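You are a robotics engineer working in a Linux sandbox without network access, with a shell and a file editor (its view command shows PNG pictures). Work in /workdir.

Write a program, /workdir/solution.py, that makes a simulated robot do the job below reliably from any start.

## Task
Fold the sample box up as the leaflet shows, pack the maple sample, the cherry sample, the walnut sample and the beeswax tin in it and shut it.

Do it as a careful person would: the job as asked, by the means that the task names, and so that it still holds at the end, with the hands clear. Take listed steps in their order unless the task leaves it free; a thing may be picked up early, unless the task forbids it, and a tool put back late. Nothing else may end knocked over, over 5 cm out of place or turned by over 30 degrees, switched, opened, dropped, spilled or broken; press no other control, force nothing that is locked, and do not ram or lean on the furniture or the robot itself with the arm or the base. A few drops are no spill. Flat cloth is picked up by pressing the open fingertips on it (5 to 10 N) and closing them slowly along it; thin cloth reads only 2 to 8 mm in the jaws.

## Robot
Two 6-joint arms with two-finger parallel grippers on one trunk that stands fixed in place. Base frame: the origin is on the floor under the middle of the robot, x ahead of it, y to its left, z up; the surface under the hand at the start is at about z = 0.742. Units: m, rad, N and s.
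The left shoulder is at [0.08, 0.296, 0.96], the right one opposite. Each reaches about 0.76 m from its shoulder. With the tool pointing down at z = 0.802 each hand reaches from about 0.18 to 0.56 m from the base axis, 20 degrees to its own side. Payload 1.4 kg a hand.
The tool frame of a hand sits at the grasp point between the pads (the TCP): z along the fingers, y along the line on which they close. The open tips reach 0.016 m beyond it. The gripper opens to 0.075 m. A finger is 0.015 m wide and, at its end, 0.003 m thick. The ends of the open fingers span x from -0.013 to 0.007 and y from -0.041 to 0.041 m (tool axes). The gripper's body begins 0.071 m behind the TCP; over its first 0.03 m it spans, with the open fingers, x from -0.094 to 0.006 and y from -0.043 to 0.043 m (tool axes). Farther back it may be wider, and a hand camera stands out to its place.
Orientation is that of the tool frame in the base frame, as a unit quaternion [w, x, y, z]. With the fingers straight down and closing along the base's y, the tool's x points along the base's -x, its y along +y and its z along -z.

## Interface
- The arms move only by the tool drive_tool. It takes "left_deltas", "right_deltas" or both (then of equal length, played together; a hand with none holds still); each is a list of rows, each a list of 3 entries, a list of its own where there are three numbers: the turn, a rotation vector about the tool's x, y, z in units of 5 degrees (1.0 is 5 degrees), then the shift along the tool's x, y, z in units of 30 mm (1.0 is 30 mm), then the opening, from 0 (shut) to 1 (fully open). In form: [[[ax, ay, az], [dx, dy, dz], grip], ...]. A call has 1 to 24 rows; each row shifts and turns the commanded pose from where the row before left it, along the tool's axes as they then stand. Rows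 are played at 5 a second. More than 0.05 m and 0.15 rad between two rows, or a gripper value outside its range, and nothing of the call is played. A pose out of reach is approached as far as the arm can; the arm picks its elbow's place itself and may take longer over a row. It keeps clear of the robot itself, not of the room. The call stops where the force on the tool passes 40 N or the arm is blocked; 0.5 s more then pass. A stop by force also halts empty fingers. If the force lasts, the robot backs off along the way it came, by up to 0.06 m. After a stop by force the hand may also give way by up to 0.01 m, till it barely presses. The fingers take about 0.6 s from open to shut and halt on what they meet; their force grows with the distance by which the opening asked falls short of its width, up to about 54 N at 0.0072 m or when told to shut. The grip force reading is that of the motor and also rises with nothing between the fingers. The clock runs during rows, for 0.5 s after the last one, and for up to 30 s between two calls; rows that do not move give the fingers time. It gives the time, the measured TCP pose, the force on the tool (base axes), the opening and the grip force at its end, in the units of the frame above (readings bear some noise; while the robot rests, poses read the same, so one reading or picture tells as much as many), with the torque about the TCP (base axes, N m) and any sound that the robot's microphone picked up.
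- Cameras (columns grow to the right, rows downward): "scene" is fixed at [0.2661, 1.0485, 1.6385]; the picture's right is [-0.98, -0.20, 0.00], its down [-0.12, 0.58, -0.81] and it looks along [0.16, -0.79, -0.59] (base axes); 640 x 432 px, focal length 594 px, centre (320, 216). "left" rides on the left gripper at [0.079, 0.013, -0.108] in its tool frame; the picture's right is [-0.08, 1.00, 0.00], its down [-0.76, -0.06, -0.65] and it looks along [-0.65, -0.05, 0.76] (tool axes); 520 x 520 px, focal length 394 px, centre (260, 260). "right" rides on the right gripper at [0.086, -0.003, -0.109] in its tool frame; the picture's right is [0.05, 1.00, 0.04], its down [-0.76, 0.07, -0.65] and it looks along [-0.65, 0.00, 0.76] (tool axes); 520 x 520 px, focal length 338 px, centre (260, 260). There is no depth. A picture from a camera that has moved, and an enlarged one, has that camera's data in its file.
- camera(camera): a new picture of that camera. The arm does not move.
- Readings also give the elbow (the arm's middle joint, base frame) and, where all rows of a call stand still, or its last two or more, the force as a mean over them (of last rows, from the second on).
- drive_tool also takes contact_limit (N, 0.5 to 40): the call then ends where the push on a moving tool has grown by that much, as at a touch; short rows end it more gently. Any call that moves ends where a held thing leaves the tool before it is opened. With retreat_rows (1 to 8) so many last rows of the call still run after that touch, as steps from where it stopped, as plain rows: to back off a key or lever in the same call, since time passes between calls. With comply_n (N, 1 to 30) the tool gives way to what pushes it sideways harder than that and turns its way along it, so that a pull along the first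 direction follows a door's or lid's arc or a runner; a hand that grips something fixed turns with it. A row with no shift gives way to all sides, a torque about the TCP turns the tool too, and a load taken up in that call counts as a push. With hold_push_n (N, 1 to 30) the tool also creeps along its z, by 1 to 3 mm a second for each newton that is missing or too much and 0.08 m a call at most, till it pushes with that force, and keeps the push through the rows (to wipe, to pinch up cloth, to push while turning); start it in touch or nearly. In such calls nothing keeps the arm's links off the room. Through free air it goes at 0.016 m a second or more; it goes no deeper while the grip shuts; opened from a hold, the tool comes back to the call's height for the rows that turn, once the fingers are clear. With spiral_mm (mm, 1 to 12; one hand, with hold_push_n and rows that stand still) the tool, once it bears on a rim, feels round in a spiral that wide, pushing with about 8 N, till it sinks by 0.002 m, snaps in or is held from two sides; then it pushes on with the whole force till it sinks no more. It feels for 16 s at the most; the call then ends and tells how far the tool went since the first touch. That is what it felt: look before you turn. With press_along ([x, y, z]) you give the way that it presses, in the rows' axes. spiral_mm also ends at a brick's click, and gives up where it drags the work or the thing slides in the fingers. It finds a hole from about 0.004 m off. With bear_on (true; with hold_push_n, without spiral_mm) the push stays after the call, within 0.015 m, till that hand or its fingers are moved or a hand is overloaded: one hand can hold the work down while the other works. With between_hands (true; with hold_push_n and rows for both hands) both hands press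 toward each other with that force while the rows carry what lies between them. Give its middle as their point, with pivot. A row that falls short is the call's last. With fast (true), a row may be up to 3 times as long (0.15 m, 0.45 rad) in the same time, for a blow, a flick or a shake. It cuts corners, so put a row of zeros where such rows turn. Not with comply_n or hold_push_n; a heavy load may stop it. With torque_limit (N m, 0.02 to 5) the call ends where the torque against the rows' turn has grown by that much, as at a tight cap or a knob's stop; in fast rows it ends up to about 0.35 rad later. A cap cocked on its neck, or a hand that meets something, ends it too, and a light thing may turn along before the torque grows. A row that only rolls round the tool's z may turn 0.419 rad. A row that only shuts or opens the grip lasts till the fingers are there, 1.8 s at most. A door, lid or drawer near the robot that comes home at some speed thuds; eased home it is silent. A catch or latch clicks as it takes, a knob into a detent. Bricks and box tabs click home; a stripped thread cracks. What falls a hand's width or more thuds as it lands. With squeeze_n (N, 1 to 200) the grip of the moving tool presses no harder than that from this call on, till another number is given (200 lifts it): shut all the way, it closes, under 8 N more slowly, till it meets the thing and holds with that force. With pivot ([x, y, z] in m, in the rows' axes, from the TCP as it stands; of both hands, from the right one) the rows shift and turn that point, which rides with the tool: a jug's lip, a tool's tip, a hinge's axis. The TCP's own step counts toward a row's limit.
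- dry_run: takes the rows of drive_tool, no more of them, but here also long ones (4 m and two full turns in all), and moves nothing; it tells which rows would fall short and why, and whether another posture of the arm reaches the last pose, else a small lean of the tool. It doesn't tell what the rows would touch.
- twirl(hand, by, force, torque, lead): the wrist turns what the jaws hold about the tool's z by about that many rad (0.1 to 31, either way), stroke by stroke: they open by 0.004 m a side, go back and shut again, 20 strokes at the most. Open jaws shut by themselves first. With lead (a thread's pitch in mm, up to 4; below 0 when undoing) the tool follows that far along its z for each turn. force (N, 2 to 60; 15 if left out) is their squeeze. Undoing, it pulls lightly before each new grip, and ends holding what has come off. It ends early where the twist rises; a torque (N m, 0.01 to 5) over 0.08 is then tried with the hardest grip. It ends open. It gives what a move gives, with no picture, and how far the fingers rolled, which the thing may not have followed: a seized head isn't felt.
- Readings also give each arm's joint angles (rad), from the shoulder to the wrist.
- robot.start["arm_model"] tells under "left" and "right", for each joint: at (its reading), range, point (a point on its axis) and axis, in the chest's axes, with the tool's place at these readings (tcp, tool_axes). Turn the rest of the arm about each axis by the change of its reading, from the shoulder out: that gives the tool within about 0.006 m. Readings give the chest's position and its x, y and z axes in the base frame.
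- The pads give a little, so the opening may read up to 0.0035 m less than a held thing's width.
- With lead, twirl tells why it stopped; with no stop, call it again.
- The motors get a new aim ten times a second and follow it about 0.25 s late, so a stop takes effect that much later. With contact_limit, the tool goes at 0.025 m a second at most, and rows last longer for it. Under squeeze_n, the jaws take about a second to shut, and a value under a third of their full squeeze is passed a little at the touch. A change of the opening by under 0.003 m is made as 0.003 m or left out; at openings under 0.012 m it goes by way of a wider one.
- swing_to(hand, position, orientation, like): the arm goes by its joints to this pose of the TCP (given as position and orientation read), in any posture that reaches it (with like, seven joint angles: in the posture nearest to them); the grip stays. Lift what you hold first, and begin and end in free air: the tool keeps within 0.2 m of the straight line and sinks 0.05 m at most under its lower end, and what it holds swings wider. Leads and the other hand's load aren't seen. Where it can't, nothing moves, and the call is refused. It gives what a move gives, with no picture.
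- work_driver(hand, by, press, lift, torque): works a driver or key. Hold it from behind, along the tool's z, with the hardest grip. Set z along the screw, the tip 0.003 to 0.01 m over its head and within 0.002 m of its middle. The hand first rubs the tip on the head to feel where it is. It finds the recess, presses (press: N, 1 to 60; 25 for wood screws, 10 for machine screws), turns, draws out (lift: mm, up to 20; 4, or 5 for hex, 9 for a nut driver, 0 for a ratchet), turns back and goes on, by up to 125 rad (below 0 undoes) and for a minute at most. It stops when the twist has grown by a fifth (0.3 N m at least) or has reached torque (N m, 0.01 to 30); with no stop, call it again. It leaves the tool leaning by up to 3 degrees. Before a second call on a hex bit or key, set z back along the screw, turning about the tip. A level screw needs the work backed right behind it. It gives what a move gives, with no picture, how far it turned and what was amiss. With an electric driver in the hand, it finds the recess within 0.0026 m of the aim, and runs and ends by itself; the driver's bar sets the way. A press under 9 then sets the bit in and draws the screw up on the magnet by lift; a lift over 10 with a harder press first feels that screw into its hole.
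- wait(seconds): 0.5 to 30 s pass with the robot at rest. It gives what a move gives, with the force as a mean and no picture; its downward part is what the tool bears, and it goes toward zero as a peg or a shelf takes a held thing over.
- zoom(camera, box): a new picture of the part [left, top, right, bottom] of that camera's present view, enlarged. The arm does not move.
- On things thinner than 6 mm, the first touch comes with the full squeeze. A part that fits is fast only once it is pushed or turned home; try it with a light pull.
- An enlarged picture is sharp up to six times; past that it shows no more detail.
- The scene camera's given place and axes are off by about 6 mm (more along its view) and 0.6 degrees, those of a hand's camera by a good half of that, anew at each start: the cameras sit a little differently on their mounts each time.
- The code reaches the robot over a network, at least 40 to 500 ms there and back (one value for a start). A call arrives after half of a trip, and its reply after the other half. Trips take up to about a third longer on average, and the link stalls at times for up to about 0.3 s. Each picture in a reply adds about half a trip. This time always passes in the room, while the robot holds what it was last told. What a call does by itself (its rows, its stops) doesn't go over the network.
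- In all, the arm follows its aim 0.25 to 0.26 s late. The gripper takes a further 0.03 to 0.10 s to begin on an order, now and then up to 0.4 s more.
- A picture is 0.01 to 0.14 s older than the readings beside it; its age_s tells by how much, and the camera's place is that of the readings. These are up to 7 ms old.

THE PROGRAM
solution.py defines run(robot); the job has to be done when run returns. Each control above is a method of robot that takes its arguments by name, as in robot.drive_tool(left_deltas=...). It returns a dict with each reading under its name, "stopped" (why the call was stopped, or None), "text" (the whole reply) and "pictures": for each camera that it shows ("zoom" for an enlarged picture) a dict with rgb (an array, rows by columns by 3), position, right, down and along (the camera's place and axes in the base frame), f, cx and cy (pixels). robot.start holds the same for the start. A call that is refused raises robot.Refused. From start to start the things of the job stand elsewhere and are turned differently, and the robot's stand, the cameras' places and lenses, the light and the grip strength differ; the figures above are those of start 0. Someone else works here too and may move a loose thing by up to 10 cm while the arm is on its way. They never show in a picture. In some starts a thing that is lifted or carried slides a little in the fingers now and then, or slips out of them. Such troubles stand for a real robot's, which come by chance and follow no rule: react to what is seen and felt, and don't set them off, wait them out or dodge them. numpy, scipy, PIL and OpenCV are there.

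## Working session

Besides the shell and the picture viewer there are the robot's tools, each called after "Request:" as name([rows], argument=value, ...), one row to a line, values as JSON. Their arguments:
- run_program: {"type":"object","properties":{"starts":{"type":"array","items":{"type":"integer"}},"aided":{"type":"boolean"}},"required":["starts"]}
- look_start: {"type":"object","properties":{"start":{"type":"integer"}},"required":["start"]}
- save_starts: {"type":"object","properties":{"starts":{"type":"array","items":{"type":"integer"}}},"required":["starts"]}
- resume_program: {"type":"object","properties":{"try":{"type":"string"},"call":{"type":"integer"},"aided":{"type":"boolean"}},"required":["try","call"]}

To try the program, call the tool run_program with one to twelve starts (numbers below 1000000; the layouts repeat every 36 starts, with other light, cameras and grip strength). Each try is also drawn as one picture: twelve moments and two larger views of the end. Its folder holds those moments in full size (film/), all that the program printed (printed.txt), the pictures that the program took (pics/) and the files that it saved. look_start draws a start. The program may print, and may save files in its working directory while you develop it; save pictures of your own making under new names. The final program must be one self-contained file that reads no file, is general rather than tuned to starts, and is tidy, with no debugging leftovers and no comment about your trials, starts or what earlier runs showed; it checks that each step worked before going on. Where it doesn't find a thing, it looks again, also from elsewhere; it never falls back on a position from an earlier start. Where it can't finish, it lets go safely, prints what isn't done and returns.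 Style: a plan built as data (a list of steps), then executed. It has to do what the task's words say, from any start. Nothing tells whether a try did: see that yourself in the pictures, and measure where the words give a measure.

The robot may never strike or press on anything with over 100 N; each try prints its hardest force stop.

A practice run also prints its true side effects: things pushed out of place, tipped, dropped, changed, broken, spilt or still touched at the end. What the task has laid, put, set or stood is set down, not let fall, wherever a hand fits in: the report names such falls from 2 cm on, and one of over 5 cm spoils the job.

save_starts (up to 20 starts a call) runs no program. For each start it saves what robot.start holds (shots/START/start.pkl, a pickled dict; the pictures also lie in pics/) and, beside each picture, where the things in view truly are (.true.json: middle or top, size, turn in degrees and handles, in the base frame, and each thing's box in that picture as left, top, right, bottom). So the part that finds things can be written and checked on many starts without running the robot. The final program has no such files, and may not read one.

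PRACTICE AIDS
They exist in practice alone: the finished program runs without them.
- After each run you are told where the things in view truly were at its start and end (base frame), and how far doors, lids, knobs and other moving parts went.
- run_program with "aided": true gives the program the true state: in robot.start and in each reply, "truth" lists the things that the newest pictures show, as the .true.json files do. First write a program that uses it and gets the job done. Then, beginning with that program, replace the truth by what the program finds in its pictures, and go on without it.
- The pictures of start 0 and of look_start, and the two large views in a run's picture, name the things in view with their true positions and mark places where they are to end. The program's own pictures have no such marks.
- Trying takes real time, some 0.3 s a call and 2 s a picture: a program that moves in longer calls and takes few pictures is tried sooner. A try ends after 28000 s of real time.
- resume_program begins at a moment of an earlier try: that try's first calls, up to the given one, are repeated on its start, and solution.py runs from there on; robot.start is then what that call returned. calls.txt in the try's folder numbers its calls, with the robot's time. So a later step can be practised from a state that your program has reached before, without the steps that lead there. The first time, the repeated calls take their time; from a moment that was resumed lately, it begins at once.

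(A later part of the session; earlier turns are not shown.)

```bash
cd /workdir && ls && wc -l src/*.py && cat /tmp/t.py
```

```text
exp
final
mk
o2
out
outs
pics
relook
runs
seg
shots
solution.py
src
src_ctx10a
src_ctx11a
src_ctx12a
src_ctx13a
src_ctx14a
src_ctx15a
src_ctx16a
src_ctx17a
src_ctx8
start0
tools
    85 src/arm.py
   256 src/carton.py
   108 src/dev.py
    60 src/dev0.py
   557 src/fold.py
     4 src/head.py
   165 src/items.py
   274 src/job.py
    88 src/job0.py
   157 src/kin.py
   252 src/pack.py
    97 src/plan.py
   287 src/rig.py
   205 src/see.py
   236 src/shut.py
   111 src/space.py
   158 src/survey.py
  3100 total
exec(open('/workdir/tools/plans.py').read().replace("if _name=='__main__'","if 0"))
j=offline('127_start68/t17.1'); j.approach=j.find_item=j.rig.move=lambda *a,**k:0; n='maple sample'
j.draw_out('left',n); j.plan_carry('left',n,[(0,j.berth(n)@pose(turn(EZ,a))) for a in (0,180)])
```

```bash
cd /workdir && cat src/pack.py
```

```text
    # ------------------------------------------------------------ handling the things to pack

    def workplace(self, station):
        """The pose of the box at a station."""
        (frontward, least, from_rim, lidwards), near = STATIONS[station], self.carton.near
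        ahead = next(x for x in np.arange(least, 1, CELL) if x > 0.522 or from_rim < self.tabletop.from_rim[
            tuple(cells(np.array([(x, near * (frontward - lidward)) for lidward in lidwards])).T)].min())
        return pose(turn(EZ, 90 + 90 * near), (ahead, near * (frontward - max(0, ahead - 0.49)), self.carton.place[2, 3]))

    def hand_for(self, name):
        return HANDS[int(self.items[name].place[1, 3] < 0)]

    def update_items(self, views, within=0.15):
        """Moves the known things to where these pictures show them; tells which were seen."""
        def unlike(pair):
            return self.items[pair[0]].unlike(pair[1])

        matched = {}
        for name, item in sorted(itertools.product(self.items, self.items_in(views)), key=unlike):
            if (name not in matched and name not in self.packed and item not in matched.values() and item.distance(self.items[name]) < within
                    and item.is_round == self.items[name].is_round and unlike((name, item)) < 0.7):
                print('    seen', name, (item.place[:2, 3] - self.items[name].place[:2, 3]) * 1000, '%.2f' % unlike((name, item)), item.size[0] * 1000 // 1) #D
                matched[name], self.items[name].place = item, item.place
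        return list(matched)

    def sights(self, name, view):
        """Whether a picture shows a thing near its last place, on the table or on the card. Notes where."""
        known = self.items[name]
        if name in self.update_items([view]):
            return True
        for x, y in itertools.product((0, -0.035, 0.035), repeat=2):
            seen = Item(known.is_round, pose(None, (x, y, 0)) @ known.place)
            seen.fit(view)
            if seen.quality > 0.87 and all(seen.distance(other) > 0.035 for other in self.items.values() if other is not known):
                print('    on card', name, x, y, seen.quality) #D
                known.place = seen.place
                return True
        return False

    def find_item(self, name):
        """Looks for a thing from above its last place, then all over the table."""
        hand, point = self.hand_for(name), self.items[name].place[:3, 3]
        self.viewpoint(hand, point, self.rig.arms[hand].chain.points[0] - point)
        if self.sights(name, self.rig.look(hand)):
            return
        with contextlib.suppress(Failure):
            self.inspect(hand)
        for hands, jitter in (([hand], 0), ([other_hand(hand)], 0), (HANDS, 0.25)):
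            if name in self.update_items(self.overview(hands, jitter), 2):
                return
        raise Failure(f"the {name} isn't found")

    def plan_carry(self, hand, name, places):
        """Picks one of the places (cost, pose) and a grasp, as the tool's pose in the thing's frame, that suits it."""
        item, options = self.items[name], []
        neighbours = [other.block() for other in self.items.values() if other is not item]
        for heading, lean in itertools.product(range(0, 360, 30 if item.is_round else 180), range(-50, 31, 10)):
            R = turn(EZ, heading) @ tool_axes(-EZ, EX) @ turn(EY, lean)
            grasp = tip_at(R, (0.005 + 0.005 * abs(R[2, 0])) * EZ)
            taking = [item.place @ grasp @ STAND_OFF, item.place @ grasp, raised(item.place @ grasp, 0.04)]
            tips = np.column_stack([apply(taking[1], [TIP + side * (item.size[1] / 2 + 0.01) * EY for side in (1, -1)]), [0.003] * 2])
            crowding = max(0, 0.004 - min(block.clearance(tips) for block in neighbours)) * 1e4
            if self.postures(hand, taking):
                for cost, place in places:
                    place = place @ pose(turn(EZ, -heading))
                    options.append(Option(cost + abs(lean) / 2 + crowding, taking + [raised(place @ grasp, 0.07), place @ grasp], (grasp, place)))
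        option = self.choose(hand, options, item.size[1], but=[*self.items, *ROLLED, "near back ear", "far back ear"])
        return option.postures, *option.detail

    def take(self, name, places):
        """Picks a thing up and carries it to above one of the places. Gives the hand and that place."""
        item, rig = self.items[name], self.rig
        for _ in range(5):
            hand, expected = self.hand_for(name), item.place
            self.park(other_hand(hand))
            try:
                postures, grasp, place = self.plan_carry(hand, name, places)
            except Failure:
                self.draw_out(hand, name)
                continue
            self.set_gap(hand, 0.075)
            self.travel(hand, postures[0])
            if not self.sights(name, rig.look(hand)):
                self.find_item(name)
            item.place = min((item.place @ pose(turn(EZ, angle)) for angle in range(0, 360, 1 if item.is_round else 180)),
                             key=lambda turned: abs(difference(expected, turned)[5]))
            if np.linalg.norm(difference(expected, item.place) * (1, 1, 0, 0, 0, 0.1)) > 0.025:
                continue
            self.travel(hand, postures[0])
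            if self.lift(hand, name, grasp, 0.022):
                self.travel(hand, postures[3])
                return hand, place
        raise Failure(f"the {name} can't be picked up")

    def lift(self, hand, name, grasp, spare):
        """Grips a thing, from jaws that are wider by so much, and raises it. Tells whether it has come along."""
        item, rig, T = self.items[name], self.rig, self.items[name].place @ grasp
        rig.move({hand: [Goal(raised(T, 0.03), opening=item.size[1] + spare), Goal(T)]}, speed=0.08)
        self.settle(hand, Goal(T), 0.002)
        rig.move({hand: Goal(rig.aim(hand), opening=0)}, rest=5, squeeze_n=22)
        grasp = inverse(item.place) @ rig.tool(hand)
        rig.move({hand: Goal(raised(T, 0.04))}, speed=0.08)
        print('    took', name, 'gap %.1f' % (rig.gap(hand) * 1000), apply(grasp, TIP) * 1000) #D
        if self.grips(hand, name):
            item.size = item.size * rig.gap(hand) / item.size[1]
            self.carried, self.grasp = name, pose(None, EY * -apply(grasp, TIP)) @ grasp
            rig.arms[hand].held = item.balls(inverse(self.grasp))
        return self.grips(hand, name)

    def grips(self, hand, name):
        return abs(self.rig.gap(hand) - self.items[name].size[1]) < 0.008

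    def put(self, hand, place, spare=0.018):
        """Lowers the held thing onto a place, opens the jaws by so much and rises. Tells whether it was held to the end."""
        rig, name, T = self.rig, self.carried, place @ self.grasp
        with contextlib.suppress(Halt):
            rig.move({hand: Goal(raised(T, 0.06))}, speed=0.08)
            self.settle(hand, Goal(raised(T, 0.06)))
            T = raised(rig.aim(hand), -0.0615)
            if self.grips(hand, name):
                rig.move({hand: [Goal(raised(T, 0.02)), Goal(T, rows=3)]}, speed=0.05)
        s1(self, hand, tag='put') #D
        held = self.grips(hand, name)
        if held and rig.tool(hand)[2, 3] > T[2, 3] + 0.01:
            raise Failure(f"the {name} doesn't go down to its place")
        rig.move({hand: [Goal(rig.aim(hand), opening=self.items[name].size[1] + spare), Goal(rig.aim(hand), rows=5), Goal(raised(T, 0.07))]},
                 speed=0.06, squeeze_n=200)
        self.items[name].place, self.carried, rig.arms[hand].held = place, None, np.zeros((0, 4))
        return held

    def draw_out(self, hand, name):
        """Drags a thing that lies too far off or too cramped for a grasp to a better place, with the fingertips on its top."""
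        item, rig, pulls = self.items[name], self.rig, []
        home = (rig.arms[hand].chain.points[0] - item.place[:3, 3]) * (1, 1, 0)
        spot = apply(item.place, item.size * (0.25 * (item.place[:3, 0] @ unit(home)) * (np.linalg.norm(home) > 0.45), 0, 1))
        for aside, length in itertools.product(range(0, 360, 15), (0.06, 0.1, 0.14)):
            pull = turn(EZ, aside) @ unit(home) * length
            track = [item.balls(pose(None, pull * share - 0.008 * EZ) @ item.place) for share in (0.33, 0.67, 1)]
            room = min(thing.clearance(np.vstack(track)) for thing in self.low_things([name])[1:] + [self.tabletop])
            cramped = max(0, 0.06 - min(block.clearance(track[-1]) for block in self.carton.blocks()))
            if self.tabletop.room(track[-1]) > 0.02:
                pulls.append((abs(np.linalg.norm(home - pull) - 0.45) + 10 * max(0, 0.012 - room) + cramped / 2, aside, length, pull))
        options = [Option(1000 * cost + more, [tip_at(R, spot + way) for way in (0.03 * EZ, 0, pull, pull + 0.05 * EZ)], pull)
                   for cost, *_, pull in sorted(pulls)[:8] for more, R in self.leanings(hand, spot, 60)]
        option = self.choose(hand, options, but=[name])
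        self.approach(hand, option, 0)
        (_, first, last, above), pull = option.poses, option.detail
        force = 3 * unit(pull) - 7 * EZ
        rig.move({hand: [Goal(first), Goal(first, -7 * EZ, TIP), Goal(first, force, TIP), Goal(last, force, TIP), Goal(last), Goal(above)]}, speed=0.05)
        print('    dragged', name, pull * 1000) #D
        item.place = pose(None, pull) @ item.place
        self.find_item(name)

    def clear_bench(self):
        """Sets the things to pack down within easy reach and out of the way of the folding."""
        places = [*map(self.workplace, STATIONS)]
        needed = [Block(place, (-0.06, -0.24, -1), (0.06, 0.38, 1)) for place in places[1:]]
        places += [blend(self.carton.place, places[0], share) for share in (0.15, 0.4, 0.7)]
        needed += [Block(place, (-u, front, -1), (u, back, 1)) for place in places
                   for u, front, back in ((0.16, -0.16, 0.28), (0.11, -0.21, 0.345))]

        def homeward(name, point):
            return (self.rig.arms[self.hand_for(name)].chain.points[0] - point) * (1, 1, 0)

        def reach(name, point):
            return np.linalg.norm(homeward(name, point))

        def in_the_way(name, place, margin):
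            return min(block.clearance(self.items[name].balls(place)) for block in needed) < margin

        def free_spots(name, heading, margin):
            item, others, spots = self.items[name], self.low_things([name])[1:], []
            for point in GROUND[42::3, ::2].reshape(-1, 3) + self.table * EZ:
                place = pose(turn(EZ, heading), point)
                if (0.22 < reach(name, point) < 0.54 and self.tabletop.room(item.corners(place)) > 0.008 + margin
                        and not in_the_way(name, place, margin)
                        and min(thing.clearance(item.balls(place)) for thing in others) > 0.016 + margin):
                    spots.append((100 * (abs(point[1]) + abs(point[0] - 0.33)), place))
            return [(cost, place @ pose(turn(EZ, angle))) for cost, place in sorted(spots, key=lambda spot: spot[0])[:100:10]
                    for angle in range(0, 360, 90 if item.is_round else 180)]

        lanes = [pose(tool_axes(EZ, homeward(name, item.place[:3, 3])), item.place[:3, 3])
                 for name, item in self.items.items() if reach(name, item.place[:3, 3]) > 0.54]
        needed += [Block(lane, (0, -0.04, -1), (0.13, 0.04, 1)) for lane in lanes]
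        tended = set()
        for _ in range(8):
            names = [name for name, item in self.items.items() if in_the_way(name, item.place, -0.02 * (name in tended))
                     or reach(name, item.place[:3, 3]) > 0.48 and name not in tended]
            if not names:
                return
            name = min(names, key=lambda name: reach(name, self.items[name].place[:3, 3]))
            spots = free_spots(name, 0, 0.012) or sum((free_spots(name, heading, 0) for heading in (0, 45, 90, 135)), [])
            if spots:
                self.put(*self.take(name, spots))
                print('  staged', name, self.items[name].place[:2, 3] * 1000) #D
            tended.add(name)
        raise Failure("the things to pack stay in the way")

    def berth(self, name):
        """Where a thing goes in the box: the samples in a row from the front, the tin beside them, all clear of the wings."""
        (length, width, _), across = 1000 * self.items[SAMPLES[0]].size, 1000 * self.items[TIN].size[0]
        end = 88 - (176 - length - across) / 3
        lidwards = dict(zip(SAMPLES, (-54 + width / 2, -45 + 1.5 * width, 72 - width / 2)))
        spot = (across / 2 - end, -15) if name == TIN else (0 if name == SAMPLES[2] else end - length / 2, lidwards[name])
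        return pose(self.carton.place[:3, :3], self.carton.at(*spot, 1.5))

    def pack(self, name):
        """Sets a thing down in the open box."""
        carton, item = self.carton, self.items[name]
        if name in self.packed:
            return
        self.free_hands()
        before = carton.place
        hand, place = self.take(name, [(0, self.berth(name) @ pose(turn(EZ, angle))) for angle in (0, 180)])
        self.recheck(hand)
        place = carton.place @ inverse(before) @ place
        for again in (True, True, False):
            held, seen = self.put(hand, place, 0.0036), copy.copy(item)
            self.rig.robot.tag = 'packed' #D
            seen.fit(self.rig.look(hand))
            print('    sights', name, 'q %.2f' % seen.quality, mm(self, seen.place[:3, 3])[:2], difference(place, seen.place)[[0, 1, 5]] * (1000, 1000, 57.3)) #D
            self.rig.robot.tag = ''; items_truth(self) #D
            if seen.quality < 0.66 and not held:
                raise Failure(f"the {name} has slipped out of the fingers")
            if not again or seen.quality < 0.8 or seen.distance(item) < 0.007:
                break
            item.place = seen.place
            if not self.lift(hand, name, self.grasp, 0.008):
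                break
        self.packed.add(name)

    def close_ranks(self):
        """Pushes the first two samples together toward the front wall, leaving a slot for the flap."""
        rig, carton, width = self.rig, self.carton, 1000 * self.items[SAMPLES[0]].size[1]
        hand, nearer = min(HANDS, key=lambda hand: abs(rig.tool(hand)[1, 3])), carton.measure(self.berth(SAMPLES[0])[:3, 3])[0]
        first, last = 2 * width - 34, 2 * width - 62 + 1.2 * (43 - width)
        option = self.choose(hand, [Option(cost, [tip_at(R, carton.at(nearer, *spot)) for spot in ((first, 70), (first, 9), (last, 9))])
                                    for cost, R in Crease(carton, "back wall").straddles()])
        self.approach(hand, option, 0)
        moved = self.recheck(hand)
        above, behind, ahead = (moved @ T for T in option.poses)
        rig.move({hand: [Goal(raised(behind, 0.02)), Goal(behind)]}, speed=0.06)
        pushing = Goal(ahead, carton.way(0, -0.4, 0), TIP)
        rig.move({hand: pushing}, speed=0.03, rest=1)
        self.settle(hand, pushing)
        s1(self, hand, tag='pushed') #D
        reached = carton.measure(apply(rig.tool(hand), TIP))[1]
        rig.move({hand: [Goal(behind), Goal(above)]}, speed=0.06)
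        peek(self, hand, 'packed'); items_truth(self) #D
        if reached > last + 4:
            raise Failure("the samples don't close up")
```

```bash
cd /workdir && cp -r src src_ctx18a && cat src/job.py
```

```text
# ---------------------------------------------------------------- moving and looking

TIP = vec(-0.001, 0, 0.0165)
USUAL_POSTURE = vec(0.5, 0.5, 1.4, 1, 1.57, 0)
PARKED = vec(-0.3, -0.7, 2.2, 1.2, 1.57, 0)
OVERVIEW = [vec(1.2, -0.4, 1.8, 1.3, 2.1, -1.8), vec(0.8, -0.4, 1.4, 1.3, 1.4, -1.7), vec(0.4, 0.1, 1.0, 1.3, 1.9, -1.9),
            vec(0.3, -0.1, 1.4, 1.4, 2.2, -1.9), vec(-0.2, -0.5, 1.9, 1.3, 2.2, -1.7)]


def tip_at(R, point, tip=TIP):
    return pose(R, point - R @ tip)


def lowest(R):
    """The part of the shut fingertips that meets a level surface first."""
    return TIP - vec(0.005, 0.003, 0) * np.tanh(15 * R[2, :3])


def raised(T, height):
    return pose(None, height * EZ) @ T


def withdrawn(T, height=0.055):
    """A hand's pose, raised along what stands between its jaws."""
    return pose(None, height * unit(EZ - T[:3, 1] * T[2, 1])) @ T


def borne_out(tally, names):
    """The share of these panels' edges that was found where it was looked for."""
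    return np.divide(*sum((tally[name] for name in names), vec(3, 3)))


class Option:
    """A way for a hand to do something: what speaks against it, the poses that it passes, and any detail."""

    def __init__(self, cost, poses, detail=None):
        self.cost, self.poses, self.detail = cost, poses, detail
        self.postures = self.balls = None

    def __lt__(self, other):
        return self.cost < other.cost


class Bench:
    """What is known of the workplace, and how the arms get about in it."""

    def __init__(self, robot):
        self.rig = Rig(robot)
        self.table = 0.742
        self.tabletop = Block(np.eye(4), (0.6, -0.5, 0), (1, 0.4, 1.1))
        self.carton, self.unsure = None, {}
        self.items, self.packed, self.carried, self.grasp = {}, set(), None, None
        self.clasping = {}
        self.setbacks, self.random = 0, np.random.default_rng(2)

    def low_things(self, but=()):
        """The table and what lies on it, but for some panels or items."""
        return ([floor(self.table)] + (self.carton.blocks(but=but) if self.carton else [])
                + [item.block() for name, item in self.items.items() if name not in (*but, *self.packed, self.carried)])

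    def travel(self, hand, q, extra=()):
        arm = self.rig.arms[hand]
        self.rig.anchor(hand)
        if np.abs(arm.aim - q).max() < 1e-3:
            return
        obstacles = TRUNK + [self.tabletop] + self.low_things() + [Balls(self.rig.balls(other_hand(hand)))] + list(extra)
        way = find_way(arm, q, self.rig.gap(hand), obstacles)
        if way is None:
            raise Failure(f"the {hand} arm finds no free way")
        self.rig.swing(hand, way)

    def park(self, hand):
        self.let_go(hand)
        self.travel(hand, PARKED)

    def postures(self, hand, poses):
        """Motor angles for a series of poses; None if one is out of reach."""
        arm, found = self.rig.arms[hand], [USUAL_POSTURE]
        for T in poses:
            if np.linalg.norm(apply(T, (-0.044, 0, -0.166)) - arm.chain.points[0] - 0.04 * EZ) > 0.62:
                return None
            q, miss = arm.solve(T, found[-1])
            if miss > 5e-4:
                return None
            found.append(q)
        return found[1:]

    def feasible(self, hand, options, gap=0.0, but=(), avoid=(), fingers=6, still=99, press=0, pressing=1, also=()):
        """Yields the options that are in reach and leave room, the best first, with their postures and the space they take."""
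        arm, options, ready = self.rig.arms[hand], list(options), []
        high, low = TRUNK + [self.tabletop], self.low_things(but) + list(also)
        for option in options:
            option.cost += self.random.uniform(0, 12 * self.setbacks)
        for option in sorted(options):
            while ready and ready[0].cost <= option.cost:
                yield heapq.heappop(ready)
            option.postures, spaces, room = self.postures(hand, option.poses), [], 1.0
            for k, q in enumerate(option.postures or ()):
                spaces.append(arm_balls(arm, q, gap))
                room = min(room, np.min((q - arm.chain.low) / SAFE_FROM_LOW), np.min((arm.chain.high - q) / SAFE_FROM_HIGH),
                           *((thing.clearance(spaces[k]) - 0.008) / 0.025 for thing in high),
                           *((thing.clearance(spaces[k]) - 0.012) / 0.04 for thing in avoid),
                           *(thing.clearance(spaces[k][fingers:]) / 0.012 for thing in (low if k < still else low[:1])))
            if spaces and room > 0 and press:
                spaces.append(arm_balls(arm, arm.beyond(option.postures[pressing], Goal(option.poses[pressing], -press * EZ, TIP).load), gap))
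                room = min(room, *((thing.clearance(spaces[-1]) - 0.008) / 0.025 for thing in [*TRUNK, *avoid]))
            if spaces and room > 0:
                option.cost += 40 * (1 - room) + 70 * max(0, 1.1 - min(q[2] for q in option.postures))
                option.balls = np.vstack(spaces)
                option.room = room #D
                heapq.heappush(ready, option)
        yield from sorted(ready)

    def choose(self, hand, options, *limits, **more):
        for option in self.feasible(hand, options, *limits, **more):
            tell(self, hand, option) #D
            return option
        raise Failure(f"the {hand} hand has no room")

    def team(self, workers, holders):
        """The best pair of a working and a holding hand's options that keep clear of each other."""
        workers, best = list(itertools.islice(workers, 30)), (np.inf, None)
        for holder in holders if workers else ():
            if holder.cost + workers[0].cost >= best[0]:
                break
            for worker in itertools.takewhile(lambda worker: holder.cost + worker.cost < best[0], workers):
                room = min(1, (Balls(worker.balls).clearance(holder.balls) - 0.008) / 0.025)
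                if room > 0:
                    best = min(best, (holder.cost + worker.cost + 40 * (1 - room), (worker, holder)))
        if best[1] is None:
            raise Failure("the hands have no room to work together")
        tell(self, 'work', best[1][0]); tell(self, 'hold', best[1][1], 'apart %.0f total %.0f' % (1000 * Balls(best[1][0].balls).clearance(best[1][1].balls), best[0])) #D
        return best[1]

    def leanings(self, hand, point, most=50):
        """(Cost, orientation) of a hand that points down at a place."""
        home = unit((self.rig.arms[hand].chain.points[0] - point) * (1, 1, 0))
        for lean in range(0, most + 1, 10):
            for aside in (0, -30, 30, -60, 60, -90, 90) if lean else (0,):
                tilt = turn(np.cross(EZ, turn(EZ, aside) @ home), lean)
                for roll in (0, -45, 45, -90, 90):
                    yield lean ** 2 / 30 + abs(aside) / 30 + abs(roll) / 30, tilt @ tool_axes(-EZ, turn(EZ, roll) @ home)

    def approach(self, hand, option, gap, joining=False):
        """Takes a hand to the first pose of an option. Unless it joins the other hand, that one makes way if it must."""
        self.set_gap(hand, gap)
        if not joining and Balls(option.balls).clearance(self.rig.balls(other_hand(hand))) < 0.03:
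            self.park(other_hand(hand))
        self.travel(hand, option.postures[0])

    def hold(self, hand, spots, workers, force=24, also=()):
        """Presses the box to the table at one of the spots (cost, nearer, lidward). Gives the other hand's option that suits it."""
        options = [Option(cost + more, [tip_at(R, self.carton.at(*spot, up), lowest(R)) for up in (30, 1.5, 70)])
                   for cost, *spot in spots if self.tabletop.room(self.carton.at(*spot, 0)[None]) > 0.004
                   for more, R in self.leanings(hand, self.carton.at(*spot, 0), 40)]
        worker, holder = self.team(workers, self.feasible(hand, options, press=force, also=also))
        self.approach(hand, holder, 0)
        T = self.recheck(hand) @ holder.poses[1]
        self.rig.move({hand: [Goal(raised(T, 0.006)), Goal(raised(T, -0.001), rows=2), Goal(T, -force * EZ, lowest(T))]}, speed=0.06)
        return worker

    def clasps(self, handles):
        """(Cost, pose) of a hand that has a wall between its jaws; handles gives the spots for each wall."""
        carton = self.carton
        for wall, spots in handles.items():
            panel = carton.panels[wall]
            along = carton.place[:3, :3] @ panel.axis
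            slope = carton.frames({wall: np.interp(carton.angles[wall], (40, 75, 180), (52, 75, 180)) - 90})[wall] @ inverse(carton.place)
            for (cost, *spot), side, lean in itertools.product(spots, (1, -1), range(-50, 51, 10)):
                R = turn(np.cross(EZ, along), lean) @ tool_axes(-EZ, side * along)
                yield cost + lean ** 2 / 40, slope @ tip_at(R, carton.at(*spot, 1000 * panel.length - 23))

    def clasp(self, hand, option, force=8, squeeze=25):
        """Takes a wall between the jaws and holds the box down by it."""
        T = self.recheck(hand) @ option.poses[1]
        self.clasping[hand] = T
        self.rig.move({hand: [Goal(withdrawn(T, 0.035)), Goal(T), Goal(T, opening=0), Goal(T, rows=5), Goal(T, -force * EZ, TIP)]},
                      speed=0.06, squeeze_n=squeeze)
        return T

    def hold_by(self, hand, handles, workers):
        """Holds the box by a wall. Gives the other hand's option that suits it."""
        options = [Option(cost, [withdrawn(T), T]) for cost, T in self.clasps(handles)]
        worker, holder = self.team(workers, self.feasible(hand, options, 0.03, but=self.carton.carried_by(*handles), press=8))
        self.approach(hand, holder, 0.034)
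        self.clasp(hand, holder)
        return worker

    def let_go(self, hand, height=0.06):
        """Lifts a hand that presses on the box or clasps it."""
        if hand in self.clasping:
            T = self.rig.tool(hand)
            self.rig.move({hand: [Goal(T, opening=0.034), Goal(T, rows=4), Goal(withdrawn(T, height))]}, squeeze_n=200)
            del self.clasping[hand]
        elif self.rig.arms[hand].load.any():
            T = self.rig.aim(hand)
            self.rig.move({hand: [Goal(T), Goal(raised(T, 0.01), rows=2), Goal(raised(T, height))]})

    def free_hands(self):
        for hand in HANDS:
            self.let_go(hand)

    def settle(self, hand, goal, within=0.0012):
        """Brings a hand that has come to rest near a goal closer to it."""
        for _ in range(3):
            lag = goal.pose[:3, 3] - self.rig.tool(hand)[:3, 3]
            if np.linalg.norm(lag) < within:
                break
            further = copy.copy(goal)
            further.pose = pose(None, np.clip(0.8 * lag, -0.006, 0.006)) @ self.rig.aim(hand)
            self.rig.move({hand: further})

    def set_gap(self, hand, gap):
        if abs(self.rig.arms[hand].grip * 0.075 - gap) > 1e-4:
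            self.rig.move({hand: Goal(self.rig.aim(hand), opening=gap)}, rest=2, squeeze_n=200)

    def viewpoint(self, hand, point, toward):
        """Takes a hand to where its camera looks down on a point, from about the given side."""
        arm, options = self.rig.arms[hand], []
        sight = arm.mount[:3, :3] @ unit((0, -0.17, 1))
        for aside in range(-150, 181, 30):
            for lean in (-20, 0, 20):
                for sideways in (0, -20, 20):
                    R = tool_axes(-EZ, turn(EZ, aside) @ toward) @ turn(EY, -lean) @ turn(EX, sideways)
                    for distance in (0.33, 0.39):
                        T = tip_at(R, point, arm.mount[:3, 3] + distance * sight)
                        options.append(Option(abs(aside) / 4 + (lean + 20) / 5 + abs(sideways) / 10 + 30 * distance, [T]))
        avoid = [Balls(self.rig.balls(other_hand(hand))), floor(self.table + 0.02)]
        self.travel(hand, self.choose(hand, options, self.rig.gap(hand), fingers=0, avoid=avoid).postures[0])

    def watch(self, *hands, reach=0.015):
        """Finds the box and the creases in doubt anew, with these hands' cameras and the scene camera."""
        carton, corners = self.carton, self.carton.corners()
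        carton.rock(any(arm.load[2] < -5 and carton.measure(apply(self.rig.tool(hand), TIP))[1] > 135 for hand, arm in self.rig.arms.items()))
        for hand in hands:
            self.rig.anchor(hand)
        views = [*map(self.rig.look, hands), self.rig.look_scene(np.vstack([corners, corners + 0.05 * EZ]))]
        halfway = {name: np.mean(span) for name, span in self.unsure.items()}
        for reach in [reach] + [wider for wider in (0.048, 0.12) if wider > reach]:
            best, found = 0.52, None
            for guess in ({}, halfway)[:1 + bool(halfway)]:
                trial, looks = copy.copy(carton), [*map(copy.copy, views)]
                trial.angles = {**carton.angles, **guess}
                tally = trial.track(looks, self.unsure, reach)
                report(self, looks, (copy.deepcopy(carton), [view.place for view in views]), self.unsure, reach, tally, trial) #D
                strain = max(np.linalg.norm(np.cross(*(apply(inverse(eye.place), trial.place[:3, 3]) for eye in (view, look))))
                             / np.linalg.norm((view.place - trial.place)[:3, 3]) for view, look in zip(views, looks))
                if (strain < 0.007 + 0.04 * reach and sum(tally.values())[0] > 40 and borne_out(tally, tally) > best
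                        and borne_out(tally, carton.carried_by(*self.unsure)) > 0.43):
                    best, found = borne_out(tally, tally), (trial, looks)
                if best > 0.75:
                    break
            if found:
                carton.place, carton.angles, self.unsure = found[0].place, found[0].angles, {}
                return found[1]
        raise Failure("the box isn't seen where it should be")

    def inspect(self, hand, reach=0.03):
        """Takes both hands off the box and finds it anew from above. Gives the hand's view."""
        self.free_hands()
        self.park(other_hand(hand))
        middle = self.carton.corners().mean(axis=0)
        self.viewpoint(hand, middle, self.rig.arms[hand].chain.points[0] - middle)
        return self.watch(hand, reach=reach)[0]

    def recheck(self, *hands):
        """Makes sure that the box is still about where the hands were sent. Gives the way that it has moved."""
        before = self.carton.place
        self.watch(*hands, reach=0.006)
        if np.linalg.norm(difference(before, self.carton.place) * (1, 1, 0, 0, 0, 0.15)) > 0.02:
            raise Failure("the box has been moved")
        return self.carton.place @ inverse(before)
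```

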